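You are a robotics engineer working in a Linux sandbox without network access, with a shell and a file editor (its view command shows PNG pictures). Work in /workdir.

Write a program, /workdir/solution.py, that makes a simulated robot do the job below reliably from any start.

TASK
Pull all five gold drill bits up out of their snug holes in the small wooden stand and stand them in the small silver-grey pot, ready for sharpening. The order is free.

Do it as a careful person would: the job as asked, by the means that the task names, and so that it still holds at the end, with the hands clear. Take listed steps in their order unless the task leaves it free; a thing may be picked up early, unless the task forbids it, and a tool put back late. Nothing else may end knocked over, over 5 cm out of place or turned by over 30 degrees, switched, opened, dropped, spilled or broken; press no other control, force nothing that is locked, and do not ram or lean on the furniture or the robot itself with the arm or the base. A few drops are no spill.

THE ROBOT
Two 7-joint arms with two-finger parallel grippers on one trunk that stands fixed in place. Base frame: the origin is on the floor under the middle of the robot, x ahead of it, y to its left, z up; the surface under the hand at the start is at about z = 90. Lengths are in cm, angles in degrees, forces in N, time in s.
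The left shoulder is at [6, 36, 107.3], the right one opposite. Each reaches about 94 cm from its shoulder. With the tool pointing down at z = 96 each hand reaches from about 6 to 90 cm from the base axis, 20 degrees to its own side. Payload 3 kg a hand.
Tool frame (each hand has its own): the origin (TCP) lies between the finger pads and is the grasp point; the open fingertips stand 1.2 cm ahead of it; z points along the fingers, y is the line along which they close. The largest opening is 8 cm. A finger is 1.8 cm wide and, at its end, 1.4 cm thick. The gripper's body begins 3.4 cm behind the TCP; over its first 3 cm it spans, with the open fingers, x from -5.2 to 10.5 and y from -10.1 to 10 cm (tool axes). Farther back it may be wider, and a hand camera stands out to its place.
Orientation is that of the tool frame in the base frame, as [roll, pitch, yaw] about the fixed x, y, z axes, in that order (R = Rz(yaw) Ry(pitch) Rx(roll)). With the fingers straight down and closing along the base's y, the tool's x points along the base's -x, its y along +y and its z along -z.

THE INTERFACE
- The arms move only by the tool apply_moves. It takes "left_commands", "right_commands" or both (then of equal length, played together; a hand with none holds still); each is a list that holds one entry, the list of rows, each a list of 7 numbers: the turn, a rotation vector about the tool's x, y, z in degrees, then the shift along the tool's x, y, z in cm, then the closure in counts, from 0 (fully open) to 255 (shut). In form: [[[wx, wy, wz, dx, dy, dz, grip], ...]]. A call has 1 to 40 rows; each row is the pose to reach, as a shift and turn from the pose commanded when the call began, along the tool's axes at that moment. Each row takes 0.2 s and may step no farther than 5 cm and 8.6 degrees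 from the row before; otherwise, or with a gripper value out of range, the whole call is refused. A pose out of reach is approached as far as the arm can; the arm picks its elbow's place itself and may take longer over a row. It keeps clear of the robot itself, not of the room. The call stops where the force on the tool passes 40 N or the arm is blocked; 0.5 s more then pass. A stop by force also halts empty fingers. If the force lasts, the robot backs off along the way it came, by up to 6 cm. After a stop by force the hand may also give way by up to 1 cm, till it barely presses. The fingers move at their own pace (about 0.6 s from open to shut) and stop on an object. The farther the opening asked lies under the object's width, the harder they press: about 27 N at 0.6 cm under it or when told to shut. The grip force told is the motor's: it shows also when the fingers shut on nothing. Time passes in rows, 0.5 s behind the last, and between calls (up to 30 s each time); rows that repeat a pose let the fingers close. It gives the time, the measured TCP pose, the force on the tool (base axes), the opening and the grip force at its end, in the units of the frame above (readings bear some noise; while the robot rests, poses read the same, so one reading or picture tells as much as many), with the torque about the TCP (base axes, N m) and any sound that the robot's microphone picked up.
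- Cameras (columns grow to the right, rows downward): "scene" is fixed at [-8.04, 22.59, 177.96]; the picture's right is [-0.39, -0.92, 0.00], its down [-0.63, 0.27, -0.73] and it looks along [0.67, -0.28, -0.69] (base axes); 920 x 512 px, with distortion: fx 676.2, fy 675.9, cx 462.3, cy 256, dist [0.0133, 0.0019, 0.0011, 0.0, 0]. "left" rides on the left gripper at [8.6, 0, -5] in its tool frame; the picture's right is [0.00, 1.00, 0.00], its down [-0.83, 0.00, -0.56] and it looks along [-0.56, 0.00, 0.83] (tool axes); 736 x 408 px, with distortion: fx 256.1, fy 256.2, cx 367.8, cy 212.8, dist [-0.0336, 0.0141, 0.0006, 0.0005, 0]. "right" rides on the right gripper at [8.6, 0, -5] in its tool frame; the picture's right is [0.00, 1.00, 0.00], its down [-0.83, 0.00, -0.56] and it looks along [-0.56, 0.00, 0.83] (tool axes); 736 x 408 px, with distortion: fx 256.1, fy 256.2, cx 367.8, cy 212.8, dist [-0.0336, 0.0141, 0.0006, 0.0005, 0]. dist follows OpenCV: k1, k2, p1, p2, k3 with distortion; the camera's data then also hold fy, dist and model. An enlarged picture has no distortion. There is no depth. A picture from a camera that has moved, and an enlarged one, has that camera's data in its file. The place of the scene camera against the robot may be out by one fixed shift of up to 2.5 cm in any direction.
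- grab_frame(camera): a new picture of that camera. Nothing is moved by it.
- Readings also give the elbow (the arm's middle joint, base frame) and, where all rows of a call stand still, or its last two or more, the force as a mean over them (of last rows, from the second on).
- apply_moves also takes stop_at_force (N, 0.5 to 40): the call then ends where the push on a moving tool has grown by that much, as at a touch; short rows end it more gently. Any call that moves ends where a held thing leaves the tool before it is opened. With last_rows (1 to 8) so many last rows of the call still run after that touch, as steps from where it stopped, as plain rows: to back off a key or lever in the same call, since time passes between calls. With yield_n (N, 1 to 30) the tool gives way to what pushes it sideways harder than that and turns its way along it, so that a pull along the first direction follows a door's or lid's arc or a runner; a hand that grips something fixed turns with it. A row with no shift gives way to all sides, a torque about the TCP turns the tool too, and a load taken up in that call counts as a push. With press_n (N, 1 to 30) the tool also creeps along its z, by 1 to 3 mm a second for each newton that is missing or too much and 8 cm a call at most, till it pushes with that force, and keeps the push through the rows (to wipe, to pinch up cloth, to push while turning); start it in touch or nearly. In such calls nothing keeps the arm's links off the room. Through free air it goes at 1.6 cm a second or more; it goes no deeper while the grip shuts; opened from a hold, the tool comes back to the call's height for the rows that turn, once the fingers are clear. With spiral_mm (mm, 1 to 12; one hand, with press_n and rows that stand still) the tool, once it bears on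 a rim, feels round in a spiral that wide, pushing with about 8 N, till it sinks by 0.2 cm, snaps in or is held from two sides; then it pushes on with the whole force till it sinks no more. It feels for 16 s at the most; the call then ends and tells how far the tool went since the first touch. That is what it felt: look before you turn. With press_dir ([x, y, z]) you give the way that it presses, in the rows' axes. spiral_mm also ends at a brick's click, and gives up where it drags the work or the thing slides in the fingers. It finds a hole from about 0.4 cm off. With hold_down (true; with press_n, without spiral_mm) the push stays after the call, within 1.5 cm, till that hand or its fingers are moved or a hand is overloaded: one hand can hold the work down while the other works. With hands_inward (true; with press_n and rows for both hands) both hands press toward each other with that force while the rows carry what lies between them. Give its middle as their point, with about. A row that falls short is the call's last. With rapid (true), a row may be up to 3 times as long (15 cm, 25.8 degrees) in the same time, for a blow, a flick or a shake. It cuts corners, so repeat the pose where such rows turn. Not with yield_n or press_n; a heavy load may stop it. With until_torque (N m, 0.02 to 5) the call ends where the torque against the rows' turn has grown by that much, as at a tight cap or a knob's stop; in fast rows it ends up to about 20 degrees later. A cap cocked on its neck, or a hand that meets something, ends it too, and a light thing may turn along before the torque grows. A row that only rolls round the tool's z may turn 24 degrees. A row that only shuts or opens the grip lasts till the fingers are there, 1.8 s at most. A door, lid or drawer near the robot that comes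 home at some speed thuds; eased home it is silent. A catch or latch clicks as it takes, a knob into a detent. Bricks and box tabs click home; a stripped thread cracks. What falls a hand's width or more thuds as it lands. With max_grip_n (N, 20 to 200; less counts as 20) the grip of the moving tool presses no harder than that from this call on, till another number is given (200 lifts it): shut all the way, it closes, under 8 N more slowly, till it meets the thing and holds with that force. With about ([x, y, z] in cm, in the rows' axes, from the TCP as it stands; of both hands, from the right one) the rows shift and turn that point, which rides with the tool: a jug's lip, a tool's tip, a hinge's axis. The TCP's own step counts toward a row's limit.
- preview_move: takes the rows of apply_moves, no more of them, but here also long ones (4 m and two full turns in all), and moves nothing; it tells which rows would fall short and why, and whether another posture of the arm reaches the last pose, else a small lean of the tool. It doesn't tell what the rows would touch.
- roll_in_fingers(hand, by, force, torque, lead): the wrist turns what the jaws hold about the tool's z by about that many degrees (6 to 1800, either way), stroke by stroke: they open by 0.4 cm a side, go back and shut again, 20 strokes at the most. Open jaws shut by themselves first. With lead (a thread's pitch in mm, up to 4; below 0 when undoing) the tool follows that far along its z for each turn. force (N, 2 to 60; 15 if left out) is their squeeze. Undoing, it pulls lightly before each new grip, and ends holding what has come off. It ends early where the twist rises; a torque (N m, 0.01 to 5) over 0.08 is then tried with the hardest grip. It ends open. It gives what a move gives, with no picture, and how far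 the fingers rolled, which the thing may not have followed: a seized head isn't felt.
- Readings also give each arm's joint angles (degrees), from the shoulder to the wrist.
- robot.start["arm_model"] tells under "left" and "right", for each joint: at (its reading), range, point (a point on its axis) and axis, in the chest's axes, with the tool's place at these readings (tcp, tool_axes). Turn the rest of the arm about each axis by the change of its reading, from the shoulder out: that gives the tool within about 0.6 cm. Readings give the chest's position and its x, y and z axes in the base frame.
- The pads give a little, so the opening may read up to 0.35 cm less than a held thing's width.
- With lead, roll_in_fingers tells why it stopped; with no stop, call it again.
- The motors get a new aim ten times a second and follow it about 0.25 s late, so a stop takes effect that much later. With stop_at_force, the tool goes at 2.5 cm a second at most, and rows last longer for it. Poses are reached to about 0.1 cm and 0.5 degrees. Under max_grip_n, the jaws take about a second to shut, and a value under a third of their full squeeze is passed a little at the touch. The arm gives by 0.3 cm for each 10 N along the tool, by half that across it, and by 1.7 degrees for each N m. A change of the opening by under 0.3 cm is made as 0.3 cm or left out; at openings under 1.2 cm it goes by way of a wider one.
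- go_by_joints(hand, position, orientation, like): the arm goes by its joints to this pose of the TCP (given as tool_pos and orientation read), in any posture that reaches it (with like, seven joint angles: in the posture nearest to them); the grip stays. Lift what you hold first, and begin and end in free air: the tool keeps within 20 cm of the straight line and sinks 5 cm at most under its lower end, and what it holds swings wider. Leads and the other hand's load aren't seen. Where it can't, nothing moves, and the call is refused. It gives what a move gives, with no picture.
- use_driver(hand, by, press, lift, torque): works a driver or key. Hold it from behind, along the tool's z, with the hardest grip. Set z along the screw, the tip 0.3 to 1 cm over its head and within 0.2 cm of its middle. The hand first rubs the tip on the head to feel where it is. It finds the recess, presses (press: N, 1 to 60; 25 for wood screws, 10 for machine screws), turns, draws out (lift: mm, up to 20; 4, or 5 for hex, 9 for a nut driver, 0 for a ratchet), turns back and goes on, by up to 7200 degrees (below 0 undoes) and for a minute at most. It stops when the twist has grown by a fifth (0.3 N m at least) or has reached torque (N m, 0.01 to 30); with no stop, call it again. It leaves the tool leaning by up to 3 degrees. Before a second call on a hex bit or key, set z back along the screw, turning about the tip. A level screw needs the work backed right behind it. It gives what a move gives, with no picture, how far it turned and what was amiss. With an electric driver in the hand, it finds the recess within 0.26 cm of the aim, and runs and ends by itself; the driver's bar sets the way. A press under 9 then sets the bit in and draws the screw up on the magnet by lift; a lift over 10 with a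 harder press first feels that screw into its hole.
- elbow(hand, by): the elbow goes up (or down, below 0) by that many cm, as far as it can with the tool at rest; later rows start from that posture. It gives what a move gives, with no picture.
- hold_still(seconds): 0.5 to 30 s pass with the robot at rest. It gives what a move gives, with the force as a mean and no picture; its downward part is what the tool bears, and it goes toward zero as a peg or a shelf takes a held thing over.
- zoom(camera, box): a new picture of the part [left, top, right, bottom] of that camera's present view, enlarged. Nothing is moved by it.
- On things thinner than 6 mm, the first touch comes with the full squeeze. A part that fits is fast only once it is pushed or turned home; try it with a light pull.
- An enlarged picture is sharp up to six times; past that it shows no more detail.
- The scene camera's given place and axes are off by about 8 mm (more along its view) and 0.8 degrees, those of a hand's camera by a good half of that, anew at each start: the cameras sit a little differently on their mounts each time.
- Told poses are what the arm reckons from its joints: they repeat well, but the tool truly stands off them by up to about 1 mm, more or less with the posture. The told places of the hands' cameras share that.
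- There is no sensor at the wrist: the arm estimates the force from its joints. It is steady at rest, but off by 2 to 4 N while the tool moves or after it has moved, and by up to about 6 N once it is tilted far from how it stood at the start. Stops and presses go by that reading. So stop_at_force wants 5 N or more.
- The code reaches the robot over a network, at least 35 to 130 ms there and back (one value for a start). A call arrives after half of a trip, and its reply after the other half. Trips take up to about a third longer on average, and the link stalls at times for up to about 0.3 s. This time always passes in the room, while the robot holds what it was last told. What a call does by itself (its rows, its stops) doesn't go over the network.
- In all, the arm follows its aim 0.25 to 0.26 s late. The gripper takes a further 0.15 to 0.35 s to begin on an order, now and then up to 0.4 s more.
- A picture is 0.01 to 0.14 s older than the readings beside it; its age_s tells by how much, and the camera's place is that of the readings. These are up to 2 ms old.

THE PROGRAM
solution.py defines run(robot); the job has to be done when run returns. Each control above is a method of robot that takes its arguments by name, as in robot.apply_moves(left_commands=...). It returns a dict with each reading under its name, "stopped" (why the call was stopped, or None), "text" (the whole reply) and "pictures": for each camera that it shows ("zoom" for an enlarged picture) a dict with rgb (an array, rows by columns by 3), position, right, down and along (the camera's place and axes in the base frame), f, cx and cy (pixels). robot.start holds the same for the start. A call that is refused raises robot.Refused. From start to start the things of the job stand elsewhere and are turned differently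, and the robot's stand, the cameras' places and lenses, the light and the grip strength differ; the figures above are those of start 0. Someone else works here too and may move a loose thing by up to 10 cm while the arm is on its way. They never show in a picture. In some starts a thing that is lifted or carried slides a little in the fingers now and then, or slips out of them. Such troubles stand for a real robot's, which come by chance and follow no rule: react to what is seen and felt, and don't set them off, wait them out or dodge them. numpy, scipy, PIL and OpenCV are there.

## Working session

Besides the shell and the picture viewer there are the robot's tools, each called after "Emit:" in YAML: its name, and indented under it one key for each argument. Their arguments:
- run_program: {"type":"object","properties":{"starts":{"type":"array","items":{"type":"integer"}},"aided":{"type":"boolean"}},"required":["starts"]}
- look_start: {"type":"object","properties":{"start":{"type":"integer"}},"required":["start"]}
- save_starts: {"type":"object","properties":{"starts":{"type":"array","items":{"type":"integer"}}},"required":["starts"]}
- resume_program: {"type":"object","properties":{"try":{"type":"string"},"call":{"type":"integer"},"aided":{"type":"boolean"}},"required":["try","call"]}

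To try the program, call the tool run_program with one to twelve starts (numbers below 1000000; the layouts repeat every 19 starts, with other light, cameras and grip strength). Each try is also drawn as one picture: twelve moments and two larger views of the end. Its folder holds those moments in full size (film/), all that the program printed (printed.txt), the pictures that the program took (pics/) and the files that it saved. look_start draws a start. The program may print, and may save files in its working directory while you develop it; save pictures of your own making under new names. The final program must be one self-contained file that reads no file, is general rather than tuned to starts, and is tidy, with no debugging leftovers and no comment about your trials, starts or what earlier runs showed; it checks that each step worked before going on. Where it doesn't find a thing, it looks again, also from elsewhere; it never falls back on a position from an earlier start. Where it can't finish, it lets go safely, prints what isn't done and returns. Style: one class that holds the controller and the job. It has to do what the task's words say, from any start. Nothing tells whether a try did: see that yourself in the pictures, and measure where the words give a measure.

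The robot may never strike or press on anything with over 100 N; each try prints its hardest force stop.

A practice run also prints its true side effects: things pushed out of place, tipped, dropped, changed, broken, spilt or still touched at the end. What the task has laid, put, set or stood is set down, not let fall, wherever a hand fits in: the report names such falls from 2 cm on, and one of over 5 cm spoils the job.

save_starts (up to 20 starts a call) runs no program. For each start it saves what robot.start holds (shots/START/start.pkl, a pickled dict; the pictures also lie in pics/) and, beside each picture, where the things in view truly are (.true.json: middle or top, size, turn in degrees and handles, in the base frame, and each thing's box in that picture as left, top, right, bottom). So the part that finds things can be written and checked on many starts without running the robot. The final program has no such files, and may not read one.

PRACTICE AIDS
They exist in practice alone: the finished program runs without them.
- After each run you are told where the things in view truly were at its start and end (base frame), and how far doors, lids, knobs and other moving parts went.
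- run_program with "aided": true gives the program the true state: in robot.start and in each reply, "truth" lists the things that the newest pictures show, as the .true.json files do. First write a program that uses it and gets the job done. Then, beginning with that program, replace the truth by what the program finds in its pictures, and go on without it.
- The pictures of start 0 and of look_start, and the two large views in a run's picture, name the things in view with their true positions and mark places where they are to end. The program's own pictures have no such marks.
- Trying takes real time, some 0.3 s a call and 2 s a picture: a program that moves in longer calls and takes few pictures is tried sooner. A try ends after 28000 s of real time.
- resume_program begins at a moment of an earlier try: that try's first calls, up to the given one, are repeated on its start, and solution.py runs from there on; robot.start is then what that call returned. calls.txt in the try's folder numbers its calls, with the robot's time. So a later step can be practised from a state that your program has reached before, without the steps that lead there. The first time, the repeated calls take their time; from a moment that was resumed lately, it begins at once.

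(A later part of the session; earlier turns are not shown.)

```bash
cd /workdir && sed -n 1,240p parts/p2.py
```

```text
    # ---------------------------------------------------------------- pictures

    @staticmethod
    def make_view(camera, picture):
        rgb = cv2.GaussianBlur(np.asarray(picture["rgb"], np.float32)[..., :3], (0, 0), 0.8)
        red, green, blue = np.moveaxis(rgb, -1, 0)
        warmth = np.minimum((red - blue) / (red + blue + 12), 1.8 * (green - blue) / (green + blue + 12))
        axes = np.transpose([picture["right"], picture["down"], picture["along"]])
        lens = picture.get("dist")
        return dict(camera=camera, pose=pose_of(Rotation.from_matrix(axes).as_matrix(), picture["position"]),
                    focus=np.array([picture["f"], picture.get("fy", picture["f"])]),
                    centre=np.array([picture["cx"], picture["cy"]]), lens=np.zeros(5) if lens is None else lens,
                    size=np.array(red.shape[::-1]), warmth=warmth, wood=(red - 0.7 * blue) / 400,
                    light=np.log(rgb.mean(-1) + 10))

    def snap(self, camera=None):
        camera = camera or self.hand
        view = self.make_view(camera, self.robot.grab_frame(camera=camera)["pictures"][camera])
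        balls = self.tool_balls()
        view["own"] = np.c_[apply(self.tool(), balls[:, :3]), balls[:, 3]][balls[:, 2] > -3]
        view["sees"] = lambda points, tool=self.tool(): self.in_sight(tool[None], points, balls)[0]
        return view

    def camera_pose(self, view):
        mount = self.mounts[view["camera"]]
        return self.to_bench @ view["pose"] @ pose_of(turn(mount[3:]), mount[:3])

    def project(self, view, points, pose=None):
        """Pixels of points; those behind the camera land far outside the picture."""
        pose = self.camera_pose(view) if pose is None else pose
        local = (points - pose[..., None, :3, 3]) @ pose[..., :3, :3]
        x, y = np.moveaxis(np.clip(local[..., :2] / np.maximum(local[..., 2:], 1e-3), -3, 3), -1, 0)
        k1, k2, p1, p2, k3 = view["lens"]
        r2 = np.minimum(x * x + y * y, 3.5)
        gain = 1 + r2 * (k1 + r2 * (k2 + r2 * k3))
        bent = np.stack([x * gain + 2 * p1 * x * y + p2 * (r2 + 2 * x * x),
                         y * gain + 2 * p2 * x * y + p1 * (r2 + 2 * y * y)], -1)
        return view["centre"] + view["focus"] * bent

    @staticmethod
    def level_grid(xs, ys, height):
        return np.stack(np.meshgrid(xs, ys, [height], indexing="ij"), -1)[:, :, 0]

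    def plan_view(self, view, layer, xs, ys, height, outside):
        """A layer of the picture as seen from above on a level plane, indexed [x, y]."""
        return sample(layer, self.project(view, self.level_grid(xs, ys, height)), outside)

    # ---------------------------------------------------------------- finding the stand

    @staticmethod
    def stand_edges(eye):
        """Points on the stand's edges as seen from an eye, and the edges' directions."""
        ring = circle(24)
        points, directions = [], []
        for y in POSTS:
            points.append([0, y, POST_TOP] + POST_RADIUS * ring)
            directions.append(np.cross(UP, ring))
            bearing = np.arctan2(eye[1] - y, eye[0])
            spread = np.arccos(min(1, POST_RADIUS / np.hypot(eye[1] - y, eye[0])))
            for angle in (bearing - spread, bearing + spread):
                foot = np.array([POST_RADIUS * np.cos(angle), y + POST_RADIUS * np.sin(angle), 0])
                points.append(foot + np.linspace(PLANK[5] + 0.6, POST_TOP - 0.4, 6)[:, None] * UP)
                directions.append([UP] * 6)
        corners = PLANK[[[0, 2], [1, 2], [1, 3], [0, 3]]]
        for side, count in enumerate((10, 30, 10, 30)):
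            for z in PLANK[4:]:
                start, end = np.r_[corners[side - 4], z], np.r_[corners[side - 3], z]
                points.append(start + (end - start) * np.linspace(0.08, 0.92, count)[:, None])
                directions.append([unit(end - start)] * count)
        return np.vstack(points), np.vstack(directions)

    def outline(self, view, solids, scale=1):
        """A mask of convex solids, each given by its corners."""
        mask = np.zeros(view["size"][::-1] * scale, np.uint8)
        for solid in solids:
            pixels = np.round((self.project(view, solid) + 0.5) * scale - 0.5).astype(np.int32)
            cv2.fillConvexPoly(mask, cv2.convexHull(pixels), 1)
        return mask

    @staticmethod
    def drum(middle, radius, heights):
        return np.vstack([np.r_[middle, z] + radius * circle(24) for z in heights])

    def find_stand_edges(self, view, reach):
        """Where the stand's outline really runs, searched across the expected outline."""
        points, directions = self.stand_edges(self.camera_pose(view)[:3, 3])
        pixels = self.project(view, points)
        normals = unit(self.project(view, points + 0.01 * directions) - pixels)[:, ::-1] * [1, -1]
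        cuts = np.linspace(PLANK[2], PLANK[3], 7)
        solids = [self.drum((0, y), POST_RADIUS, (PLANK[5], POST_TOP)) for y in POSTS]
        solids += [np.array([[x, y, z] for x in PLANK[:2] for y in pair for z in PLANK[4:]]) for pair in zip(cuts, cuts[1:])]
        body = self.outline(view, solids, 3)
        bits = self.outline(view, [self.drum((0, y), 0.8, (POST_TOP, 104.5)) for y in POSTS[:BIT_COUNT]])

        def inside(offset):
            return sample(body, (pixels + offset * normals + 0.5) * 3 - 0.5) > 0
        normals[inside(1.2) & ~inside(-1.2)] *= -1
        usable = inside(-0.8) & inside(-3) & ~inside(0.8) & ~inside(4) & (sample(bits, pixels + 2 * normals) == 0)
        usable &= ((pixels > reach + 3) & (pixels < view["size"] - reach - 4)).all(1)
        offsets = np.arange(-reach, reach + 0.01, 0.25)
        across = pixels[:, None] + offsets[:, None] * normals[:, None]
        drop = sample(view["wood"], across - normals[:, None]) - sample(view["wood"], across + normals[:, None])
        best = drop.argmax(1)
        usable &= (drop.max(1) > 0.012) & (best > 0) & (best < len(offsets) - 1)
        return points[usable], (pixels + (offsets[best, None] - 0.35) * normals)[usable], normals[usable]

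    def set_bench(self, place, along_row=0):
        axes = turn(place[3] * UP)
        self.bench_place = place + along_row * np.r_[axes[:, 1], 0]
        self.to_bench = np.linalg.inv(pose_of(axes, self.bench_place[:3]))

    def fit_stand(self, views, reaches, with_mount=True):
        """Fit the bench frame, and how the hand's camera sits on its mount, to the stand's outline.

        Returns how many edge points agree in each view.
        """
        cameras = [self.hand] * with_mount
        slack = np.tile(MOUNT_SLACK, len(cameras))

        def misses(values):
            self.set_bench(values[:4])
            self.mounts.update(zip(cameras, values[4:].reshape(-1, 6)))
            return [((self.project(view, points) - pixels) * normals).sum(1)
                    for view, (points, pixels, normals) in zip(views, edges)]

        values = np.concatenate([self.bench_place] + [self.mounts[name] for name in cameras])
        for reach in reaches:
            edges = [self.find_stand_edges(view, reach) for view in views]
            values = least_squares(lambda v: np.concatenate(misses(v) + [v[4:] / slack, v[2:3] / 0.005]), values,
                                   loss="soft_l1", f_scale=0.5, x_scale="jac", max_nfev=15).x
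            agreeing = [int((abs(miss) < 0.7).sum()) for miss in misses(values)]
        return agreeing

    def refit_stand(self, views):
        """Fit the stand from its present place and, since its posts look alike, from places up and down the row."""
        place, fits = self.bench_place, []
        for shift in (0, -1.5, 1.5, -3, 3):
            self.set_bench(place, shift)
            self.mounts[self.hand] = np.zeros(6)
            fits.append((self.fit_stand(views, (14, 9, 6, 4, 3)), self.bench_place, self.mounts[self.hand]))
            if min(fits[-1][0]) >= 55:
                break
        agreeing, place, self.mounts[self.hand] = max(fits, key=lambda fit: sum(fit[0]))
        self.set_bench(place)
        return agreeing

    def stand_guesses(self, view):
        """Places (x, y, 0, heading) in the base frame where a short strip of wood lies on a dull ground."""
        self.set_bench(np.zeros(4))
        xs, ys = np.arange(0, 130, 0.5), np.arange(-120, 120, 0.5)
        wood = self.plan_view(view, np.clip((view["warmth"] - 0.2) / 0.15, 0, 1), xs, ys, 92.8, 0.3)
        x, y = np.mgrid[-17:17.1:0.5, -17:17.1:0.5]
        headings = np.radians(np.arange(0, 180, 5))
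        scores = []
        for heading in headings:
            across, along = abs(x * np.cos(heading) + y * np.sin(heading)), abs(y * np.cos(heading) - x * np.sin(heading))
            core = (across < 1.8) & (along < 10.5)
            ground = (across < 7) & (along < 16) & ((across > 4.5) | (along > 13))
            ends = (across < 2) & (along > 12.5) & (along < 16)
            kernel = core / core.sum() - 0.6 * ground / ground.sum() - 0.4 * ends / ends.sum()
            scores.append(cv2.filter2D(wood, -1, kernel.astype(np.float32)))
        score, turned = np.max(scores, 0), np.argmax(scores, 0)
        guesses = []
        for i, j in peaks(score, 17, 4):
            middle, heading = np.array([xs[i], ys[j], 0]), headings[turned[i, j]]
            heading += np.pi * (middle @ turn(heading * UP)[:, 0] < 0)
            if score[i, j] > 0.4:
                guesses.append(np.r_[middle - POSTS.mean() * turn(heading * UP)[:, 1], heading])
        return guesses

    def contrast_along(self, view, layer, starts, ends, diameter):
        """By how much a rod along each line stands out from its left and its right in a layer of the picture."""
        points = np.linspace(starts, ends, 16, axis=-2)
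        aside = unit(np.cross(points - self.camera_pose(view)[:3, 3], (ends - starts)[..., None, :]))
        within, beside = (np.array([sample(view[layer], self.project(view, points + k * aside)) for k in (-offset, offset)])
                          for offset in (0.2 * diameter, diameter / 2 + 0.45))
        return within.mean(0) - beside

    def post_scores(self, view):
        """How plainly gold shows over each post, from 0 to 1."""
        feet = np.outer(POSTS, [0, 1, 0]) + PLANK[5] * UP
        contrast = self.contrast_along(view, "warmth", feet + 6.5 * UP, feet + np.outer(bit_length(BORES) - 0.3, UP), 0.7)
        return np.clip(contrast.mean(0) / 0.2, 0, 1).mean(-1)

    def stand_contrast(self, view):
        """Near 1 where the whole stand shows as wood and the bench round it does not."""
        posts = np.outer(POSTS, [0, 1, 0])
        body = self.outline(view, [self.drum(post[:2], POST_RADIUS, (BENCH_TOP, POST_TOP)) for post in posts])
        near, far = (self.outline(view, [np.vstack([self.drum(post[:2], r, (BENCH_TOP, POST_TOP)) for post in posts])])
                     for r in (3.0, 5.5))
        wood = view["warmth"] > 0.25
        shown = (sample(wood, self.project(view, posts + 93.5 * UP)) > 0).mean()
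        return shown * max(0, wood[body > 0].sum() / (body.sum() + 1) - 2 * wood[far > near].sum() / ((far > near).sum() + 1))

    def spot_stand(self, views, within=np.inf):
        """Set the bench frame, within so far of where it is, from the view that shows the stand best. Returns whether any does."""
        before = self.bench_place
        best, place, found = 12, before, False
        for view in views:
            guesses = [guess for guess in self.stand_guesses(view) if np.linalg.norm(guess[:2] - before[:2]) < within]
            for guess, shift in product(guesses, (0, -1.5, 1.5)):
                self.set_bench(guess, shift)
                agreeing = self.fit_stand([view], (10, 6, 4, 3), with_mount=False)[0]
                gold = np.sort(self.post_scores(view))[-BIT_COUNT:].mean()
                quality = agreeing * self.stand_contrast(view) * (0.02 + gold ** 1.5)
                if quality > best:
                    best, place, found = quality, self.bench_place, True
        self.trace("spot", best)
        self.set_bench(place)
        return found

    # ---------------------------------------------------------------- finding the pot

    @staticmethod
    def rim(middle, count=12):
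        return np.r_[middle, RIM_HEIGHT + 0.1] + RIM_RADIUS * circle(count)

    @staticmethod
    def rim_score(inner, rim, outer):
        """Near 1 for a rim that is brighter than the pot's inside, and either brighter than the bench or seen against glare."""
        plain = 0.6 * np.clip((rim - inner) / 0.25, -1, 1) + 0.4 * np.clip((rim - outer) / 0.15, -0.5, 1)
        return np.maximum(plain, np.clip((np.minimum(rim - inner, outer - rim) - 0.05) / 0.2, -1, 0.8))

    def pot_guesses(self, view, low=(-56, -36), high=(19, 44)):
        """Places, with scores, where a bright grey ring of the rim's size shows at the rim's height."""
        cell, pad = 0.16, 24
        xs, ys = (np.arange(a - pad * cell, b + pad * cell, cell) for a, b in zip(low, high))
        light = self.plan_view(view, view["light"], xs, ys, RIM_HEIGHT, np.nan)
        grey = np.nan_to_num(self.plan_view(view, view["warmth"], xs, ys, RIM_HEIGHT, np.nan), nan=1) < 0.22

        def at(plan, offset):
            i, j = pad + np.round(offset[:2] / cell).astype(int)
            return plan[i:i + len(xs) - 2 * pad, j:j + len(ys) - 2 * pad]
        score = 0
        for way in circle(28):
            ring = (at(light, way * (RIM_RADIUS + k)) for k in (-0.5, 0, 0.5))
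            score = score + np.nan_to_num(self.rim_score(*ring)) * at(grey, way * RIM_RADIUS) / 28
        return [(score[i, j], np.array([xs[i + pad], ys[j + pad]])) for i, j in peaks(score, 15, 3)]

    def fit_pot(self, views, guess):
```

```bash
cd /workdir && sed -n 241,480p parts/p2.py; cat devtail.py
```

```text
        """The rim's middle fitted to the views, and the share of the rim that agrees with it."""
        ways = circle(60)
        for reach in (0.5, 0.3, 0.2):
            found = []
            for view in views:
                across = np.r_[guess, RIM_HEIGHT] + ways[:, None] * (RIM_RADIUS + np.linspace(-reach, reach, 31))[:, None]
                inner, rim, outer = (sample(view["light"], self.project(view, across + k * ways[:, None]), np.nan)
                                     for k in (-0.3, 0, 0.3))
                ridge = np.nan_to_num(np.maximum(2 * (rim - np.maximum(inner, outer)), 0.2 * (outer - inner)))
                points = across[np.arange(len(ways)), ridge.argmax(1)]
                found.append(points[(ridge.max(1) > 0.12) & (sample(view["warmth"], self.project(view, points)) < 0.22), :2])
            found = np.vstack(found)
            if len(found) < 8:
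                return guess, 0
            fit = least_squares(lambda m: np.linalg.norm(found - m, axis=1) - RIM_RADIUS, guess, loss="cauchy", f_scale=0.06)
            guess = fit.x
        return guess, (abs(fit.fun) < 0.11).sum() / len(ways) / len(views)

    def shows_rim(self, view, middle):
        """Whether a rim at that place would be seen from above and mostly unhidden."""
        rim = self.rim(middle, 36)
        return unit(self.camera_pose(view)[:3, 3] - rim.mean(0))[2] > 0.5 and view["sees"](rim).mean() > 0.5

    def rim_match(self, view, guess):
        """The rim's middle fitted near a guess, and how well the part that is in sight looks like the rim."""
        middle, share = self.fit_pot([view], guess)
        seen = view["sees"](self.rim(middle, 36))
        if seen.mean() < 0.35:
            return middle, 0
        inner, rim, outer = (self.project(view, np.r_[middle, RIM_HEIGHT] + circle(36)[seen] * (RIM_RADIUS + k))
                             for k in (-0.45, 0, 0.45))
        score = self.rim_score(*(sample(view["light"], pixels) for pixels in (inner, rim, outer)))
        grey = np.maximum(sample(view["warmth"], inner), sample(view["warmth"], rim)) < 0.22
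        uncovered = max(grey.mean(), 0.6)
        return middle, (score * grey).mean() / uncovered + 0.5 * min(1, share / seen.mean() / uncovered)

    def pot_in(self, view, near):
        """The pot's place, if this view of the working hand shows its rim near the given place."""
        fits = [self.rim_match(view, guess) for guess in (near, self.pot_guesses(view, near - 5, near + 5)[0][1])]
        self.trace("pot_in", near, *fits[0], *fits[1])
        fits = [(middle, match) for middle, match in fits if match > (0.52 if np.linalg.norm(middle - near) < 0.8 else 0.85)]
        return max(fits, key=lambda fit: fit[1])[0] if fits else None

    # ---------------------------------------------------------------- finding bits

    def stray_warmth(self, view, xs, ys):
        """The picture's warmth as a plan of the bench, left out where the fingers or anything known is in the way."""
        mouth = self.outline(view, [np.vstack([self.drum(self.pot, RIM_RADIUS, (RIM_HEIGHT,)), self.drum(self.pot, 4.0, (103,))])])
        warmth = np.where((mouth > 0) | self.discs(view, view["own"]), np.nan, view["warmth"].clip(0, 0.6))
        plan = self.plan_view(view, warmth, xs, ys, BENCH_TOP + 0.4, np.nan)
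        cells = self.level_grid(xs, ys, BENCH_TOP + 0.4)
        rays = self.camera_pose(view)[:3, 3] - cells
        for height in np.arange(0.7, rays[0, 0, 2] - 4, 0.7):
            plan[self.distance(cells + height * rays / rays[..., 2:]) < 0.5] = np.nan
        return plan

    def streak_guesses(self, view, bit):
        """Scores and ends of gold streaks on the bench that are as long as the bit's fluted part."""
        cell, half = 0.25, (1 - SHANK) * bit["length"] / 2
        xs, ys = np.arange(-55, 21, cell), np.arange(-38, 48, cell)
        x, y = np.mgrid[-5:5.01:cell, -5:5.01:cell]
        ways = circle(36)[:18]
        plan = self.stray_warmth(view, xs, ys)
        layers = np.nan_to_num(plan), np.float32(np.isfinite(plan))

        def contrast(way):
            along, across = x * way[0] + y * way[1], y * way[0] - x * way[1]
            bands = [np.float32((abs(along) < half) & (abs(across - k) < 0.25)) for k in (0, -1.1, 1.1)]
            sums = [[cv2.filter2D(layer, -1, band / band.sum()) for layer in layers] for band in bands]
            middle, left, right = (total / np.maximum(share, 0.05) for total, share in sums)
            return (middle - np.maximum(left, right)) * sums[0][1] * np.clip(sums[1][1] + sums[2][1] - 0.2, 0, 1)

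        scores = [contrast(way) for way in ways]
        score, turned = np.max(scores, 0), np.argmax(scores, 0)
        return [(score[i, j], [xs[i], ys[j], BENCH_TOP + 0.4] + np.outer([-half, half], ways[turned[i, j]]))
                for i, j in peaks(score, 21, 3) if score[i, j] > 0.1]

    def part_shown(self, view, layer, bit, ends, first, last, scale):
        """For each pair of foot and tip, how plainly a stretch of the bit stands out in a layer of the picture."""
        starts, stops = (ends[:, 0] + share * (ends[:, 1] - ends[:, 0]) for share in (first, last))
        return np.tanh(self.contrast_along(view, layer, starts, stops, bit["diameter"]) / scale).min(0).clip(-0.2, 1).mean(-1)

    def fit_loose(self, views, bit, streak):
        """Foot and tip of a loose bit that the first view shows as that streak, and how well the views agree."""
        length, diameter = bit["length"], bit["diameter"]
        parts = ((1, "warmth", SHANK, 1, 0.35), (0.4, "light", 0, SHANK, -0.5),
                 (-0.1, "warmth", 1, 1.1, 0.35), (-0.1, "warmth", SHANK - 0.1, SHANK, 0.35))

        def ends_of(flutes):
            axes = unit(flutes[:, 1] - flutes[:, 0])
            return flutes.mean(1)[:, None] + np.array([[-1 - SHANK], [1 - SHANK]]) / 2 * length * axes[:, None]

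        def worth(ends):
            total = sum(weight * self.part_shown(view, layer, bit, ends, *stretch)
                        for view in views for weight, layer, *stretch in parts)
            gaps = self.distance(np.linspace(ends[:, 0], ends[:, 1], 12, axis=1)) - diameter / 2
            floating = np.sort(abs(gaps).reshape(-1, 2, 6).min(2), 1)
            upright = np.linalg.norm((ends[:, 1] - ends[:, 0])[:, :2], axis=1) < 1.5
            unrest = 0.2 * floating[:, 0] + 0.3 * np.minimum(floating[:, 1], 0.6) * ~upright
            return total / len(views) - unrest - 0.3 * np.maximum(-gaps - 0.1, 0).max(1)

        rays = self.camera_pose(views[0])[:3, 3] - streak
        heights = np.mgrid[0:11:0.4, 0:11:0.4].reshape(2, -1, 1).swapaxes(0, 1)
        flutes = streak + heights * rays / rays[:, 2:]
        flutes = np.vstack([flutes, flutes[:, ::-1]])
        for spread in np.geomspace(0.7, 0.05, 10):
            best = np.repeat(flutes[np.argsort(-worth(ends_of(flutes)))[:40]], 20, 0)
            noise = 0.6 * self.random.normal(size=best.shape)
            noise += 2 * self.random.normal(size=(len(best), 1, 1)) * unit(best[:, 1:] - best[:, :1])
            flutes = best + spread * noise * (np.arange(len(best)) % 20 > 0)[:, None, None]
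            flutes[1::20] = flutes[1::20, ::-1].copy()
        ends = ends_of(flutes)[[worth(ends_of(flutes)).argmax()]]
        gold = np.sort([self.part_shown(view, "warmth", bit, ends, SHANK, 1, 0.2)[0] for view in views])
        self.trace("loose", ends.ravel(), gold, worth(ends))
        return ends[0], min(gold[-2], worth(ends)[0])

    def fit_held(self, view, bit):
        """Foot and tip, in the tool frame, of a bit that has slid and swung between the pads."""
        foot, tip = bit["in_hand"]
        swing, depth, x = np.mgrid[-1.6:1.61:0.05, -0.2:7:0.25, -0.9:1:0.45].reshape(3, -1)
        slant = np.arctan2(*(foot - tip)[::2]) + swing
        axes, pinches = np.c_[np.sin(slant), 0 * x, np.cos(slant)], np.c_[x, 0 * x, np.full(len(x), 0.8)]
        options = pinches[:, None] + np.c_[bit["length"] - depth, -depth][..., None] * axes[:, None]
        options = options[options[..., 2].min(1) > -3.4]
        ends = apply(self.tool(), options.reshape(-1, 3)).reshape(-1, 2, 3)
        worth = -2 * np.linalg.norm(options - bit["in_hand"], axis=2).mean(1)
        for layer, first, last, scale in (("warmth", SHANK, 1, 0.3), ("light", 0, SHANK, -0.35)):
            stretch = ends[:, :1] + [[first], [last]] * (ends[:, 1:] - ends[:, :1])
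            rows = self.project(view, stretch)[..., 1].clip(0, view["size"][1])
            worth += (self.part_shown(view, layer, bit, ends, first, last, scale) - 0.4) * np.ptp(rows, axis=1)
        return options[worth.argmax()]

    def discs(self, view, balls):
        """A mask of balls (x, y, z, radius)."""
        pose = self.camera_pose(view)
        depth = (balls[:, :3] - pose[:3, 3]) @ pose[:3, 2]
        balls, depth = balls[depth > 2], depth[depth > 2]
        mask = np.zeros(view["size"][::-1], np.uint8)
        for (x, y), size in zip(self.project(view, balls[:, :3]), 1.1 * view["focus"][0] * balls[:, 3] / depth):
            cv2.circle(mask, (int(x), int(y)), int(size) + 1, 1, -1)
        return mask > 0

    def gold_evidence(self, view):
        """Above zero where gold shows that nothing known accounts for, below zero where there is none."""
        evidence = np.clip((view["warmth"] - 0.15) / 0.2, 0, 1) - 0.45
        skin = np.argwhere(abs(self.fixed_map[45:127, 60:170, 21:46] + 0.3) < 0.55) + MAP_ORIGIN + [45, 60, 21]
        known = [skin] + [np.linspace(*bit["ends"], 20) for bit in self.bits if bit["where"] == "stand"]
        known = np.vstack(known + [[[x, y, 90.4] for x in np.arange(-2, 2.1) for y in np.arange(-7.5, 14)]])
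        evidence[self.discs(view, np.c_[known, np.full(len(known), 0.85)]) & (evidence > 0)] = 0
        evidence[self.discs(view, view["own"])] = 0
        return cv2.GaussianBlur(evidence, (0, 0), 1.8)

    def shown_in_pot(self, view, points):
        """Which of these points in or over the pot are not hidden by its wall."""
        sight = self.camera_pose(view)[:3, 3] - points
        mouth = points + sight * (RIM_HEIGHT - points[..., 2:]) / sight[..., 2:]
        return (points[..., 2] > RIM_HEIGHT) | (np.linalg.norm(mouth[..., :2] - self.pot, axis=-1) < MOUTH_RADIUS - 0.1)

    def flute_samples(self, view, bit, feet, axes):
        """Pixels along the gold part of a bit that stands in the pot in each given way, and the area each stands for."""
        points = feet[:, None] + axes[:, None] * bit["length"] * np.linspace(0.45, 0.97, 10)[:, None]
        pixels = self.project(view, points)
        sight = self.camera_pose(view)[:3, 3] - points
        shown = self.shown_in_pot(view, points) & ((pixels > 0) & (pixels < view["size"] - 1)).all(-1)
        spacing = np.linalg.norm(np.gradient(pixels, axis=1), axis=-1) * np.linalg.norm(sight, axis=-1) / view["focus"][0]
        column, row = np.moveaxis(np.round(pixels * shown[..., None]).astype(int), -1, 0)
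        return row, column, shown * (spacing + 0.08) * bit["diameter"]

    def gold_shares(self, view, layer, bits):
        """For each bit in the pot, how much of its fluted part shows gold, and how much gold that is no other bit's."""
        masks = []
        for bit in bits:
            flutes = np.linspace(0.55 * bit["ends"][0] + 0.45 * bit["ends"][1], bit["ends"][1], 40)
            flutes = flutes[self.shown_in_pot(view, flutes)]
            masks.append([self.discs(view, np.c_[flutes, np.full(len(flutes), k * bit["diameter"])]) for k in (0.3, 0.5)])
        cores, wholes = np.swapaxes(masks, 0, 1)
        gold, telling = cores & (layer > 0.02), cores & (abs(layer) > 0.02)
        return np.sum([gold, gold & (wholes.sum(0) == 1)], (2, 3)) / (telling.sum((1, 2)) + 50)

    def fit_potted(self, views, apart):
        """Work out how the bits stand in the pot. Returns those that do not show there, or if asked not apart from the rest."""
        bits = sorted(self.bits_in("pot"), key=lambda bit: -bit["length"])
        layers = [self.gold_evidence(view) for view in views]
        grid = np.mgrid[-2.4:2.5:0.3, -2.4:2.5:0.3].reshape(2, -1).T
        options = []
        for bit in bits:
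            low, high = (grid[np.linalg.norm(grid, axis=1) < r - bit["diameter"] / 2 + 0.15] for r in (FLOOR_RADIUS, MOUTH_RADIUS))
            low, high = np.repeat(low, len(high), 0), np.tile(high, (len(low), 1))
            feet = np.vstack([bit["ends"][0], np.c_[self.pot + low, np.full(len(low), POT_FLOOR)]])
            axes = unit(np.vstack([bit["ends"][1] - bit["ends"][0], np.c_[high - low, np.full(len(low), RIM_HEIGHT - POT_FLOOR)]]))
            slack = (FLOOR_RADIUS + MOUTH_RADIUS - bit["diameter"]) - np.linalg.norm(low, axis=1) - np.linalg.norm(high, axis=1)
            lean = np.linalg.norm(high - low, axis=1)
            likely = np.r_[0.3, -0.12 * np.minimum(np.maximum(slack, 0), lean)]
            options.append((feet, axes, likely, [self.flute_samples(view, bit, feet, axes) for view in views]))

        def ends_of(k, choice):
            return options[k][0][choice] + np.outer([0, bits[k]["length"]], options[k][1][choice])

        def scores(k, chosen):
            feet, axes, total, samples = options[k]
            others = [(ends_of(j, choice), bits[j]["diameter"] / 2) for j, choice in chosen.items() if j != k]
            taken = [np.c_[np.linspace(0.6 * ends[0] + 0.4 * ends[1], ends[1], 24), np.full(24, r)] for ends, r in others]
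            for view, layer, (row, column, area) in zip(views, layers, samples):
                if taken:
                    layer = np.where(self.discs(view, np.vstack(taken)), np.minimum(layer, 0.05), layer)
                total = total + (layer[row, column] * area).sum(1) / len(views)
            for ends, r in others:
                normal = unit(np.cross(axes, ends[1] - ends[0]) + 1e-6)
                close = np.linalg.norm(feet - ends[0], axis=1) + np.linalg.norm(axes - unit(ends[1] - ends[0]), axis=1) * 4
                apart = np.maximum(abs(((feet - ends[0]) * normal).sum(1)), np.minimum(close, 1) * (close > 0))
                total = total - 0.8 * np.maximum(r + bits[k]["diameter"] / 2 - 0.2 - apart, 0)
            return total

        best = None
        for trial in range(4):
            chosen = {k: 0 for k in range(len(bits))} if trial == 0 else {}
            order = self.random.permutation(len(bits)) if trial > 1 else range(len(bits))
            for k in [*order] * 3:
                chosen[k] = scores(k, chosen).argmax()
            worth = sum(scores(k, {j: chosen[j] for j in range(k)})[chosen[k]] for k in chosen)
            if not best or worth > best[0]:
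                best = worth, chosen
        for k, choice in best[1].items():
            bits[k]["ends"] = ends_of(k, choice)
        shares, own = np.mean([self.gold_shares(view, layer, bits) for view, layer in zip(views, layers)], 0)
        self.trace("potted", own, shares, np.array([bit["ends"].mean(0)[:2] for bit in bits]).ravel())
        return [bit for bit, share in zip(bits, own if apart else shares) if share < 0.13]

    def trace(self, *a):
        if getattr(self, 'verbose', 0): print(*[np.round(x, 2) if not isinstance(x, str) else x for x in a])



import pickle as _pk, time as _tm, traceback as _tb
class _Proxy:
    def __init__(s, r): s.r = r; s.start = r.start; s.Refused = r.Refused; s.log = [("start", {}, r.start)]
    def __getattr__(s, n):
        def f(**k):
            try: o = getattr(s.r, n)(**k)
            except s.r.Refused as e:
                s.log.append((n, k, str(e))); raise
            s.log.append((n, k, o))
            if o.get("stopped") and "stop_at_force" not in k: print(len(s.log) - 1, "STOP", n, o["stopped"], file=_F)
            return o
        return f
def _fmt(x):
    try: return x if isinstance(x, str) else np.round(np.asarray(x, float), 2)
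    except Exception: return str(x)
def run(robot):
    global _F
    _F = open("trace.txt", "w"); p = _Proxy(robot); np.set_printoptions(precision=2, suppress=True, linewidth=200)
    BitMover.trace = lambda s, *a: print(len(p.log) - 1, "%.0f" % s.reading["time"], *map(_fmt, a), file=_F, flush=True)
    b = BitMover(p)
    try: b.run()
    except Exception:
        t = _tb.format_exc(); print(t, file=_F); print("CRASH", " | ".join(l.strip() for l in t.splitlines()[-4:])[-300:])
    finally:
        print("t=%.0f cpu=%.0f calls=%d" % (b.reading["time"], _tm.process_time(), len(p.log)))
        _pk.dump(dict(log=p.log, to_bench=b.to_bench, mounts=b.mounts, hand=b.hand), open("log.pkl", "wb")); _F.close()
```

```bash
cd /workdir && cat > strip.py <<'E'
import re,glob
src=''.join(open(f).read() for f in sorted(glob.glob('parts/p?.py')))
src=re.sub(r"    def trace\(self, \*a\):\n.*\n\n","",src)
src=re.sub(r"(?m)^ *self\.trace\(.*\n","",src)
assert 'trace' not in src and 'verbose' not in src
open('final.py','w').write(src)
E
sed -i 's/for trial in range(4):/for attempt in range(4):/; s/if trial == 0 else/if attempt == 0 else/; s/if trial > 1 else/if attempt > 1 else/' parts/p2.py
cat > build.sh <<'E'
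cd /workdir
if [ "$1" = final ]; then python strip.py && cp final.py solution.py; else cat parts/p?.py devtail.py > solution.py; fi
if [ "$1" = test ]; then cat devtest.py >> solution.py; fi
python -m py_compile solution.py
E
python strip.py; python -m py_compile final.py; wc final.py; python -m pyflakes final.py 2>&1 | head; awk 'length>135' final.py | wc -l; grep -n -i "trial\|start [0-9]\|debug\|earlier run" final.py; sh build.sh; tail -3 solution.py | cut -c1-100
```

```text
 1656 10699 90666 final.py
python3.13: No module named pyflakes
0
    finally:
        print("t=%.0f cpu=%.0f calls=%d" % (b.reading["time"], _tm.process_time(), len(p.log)))
        _pk.dump(dict(log=p.log, to_bench=b.to_bench, mounts=b.mounts, hand=b.hand), open("log.pkl",
```

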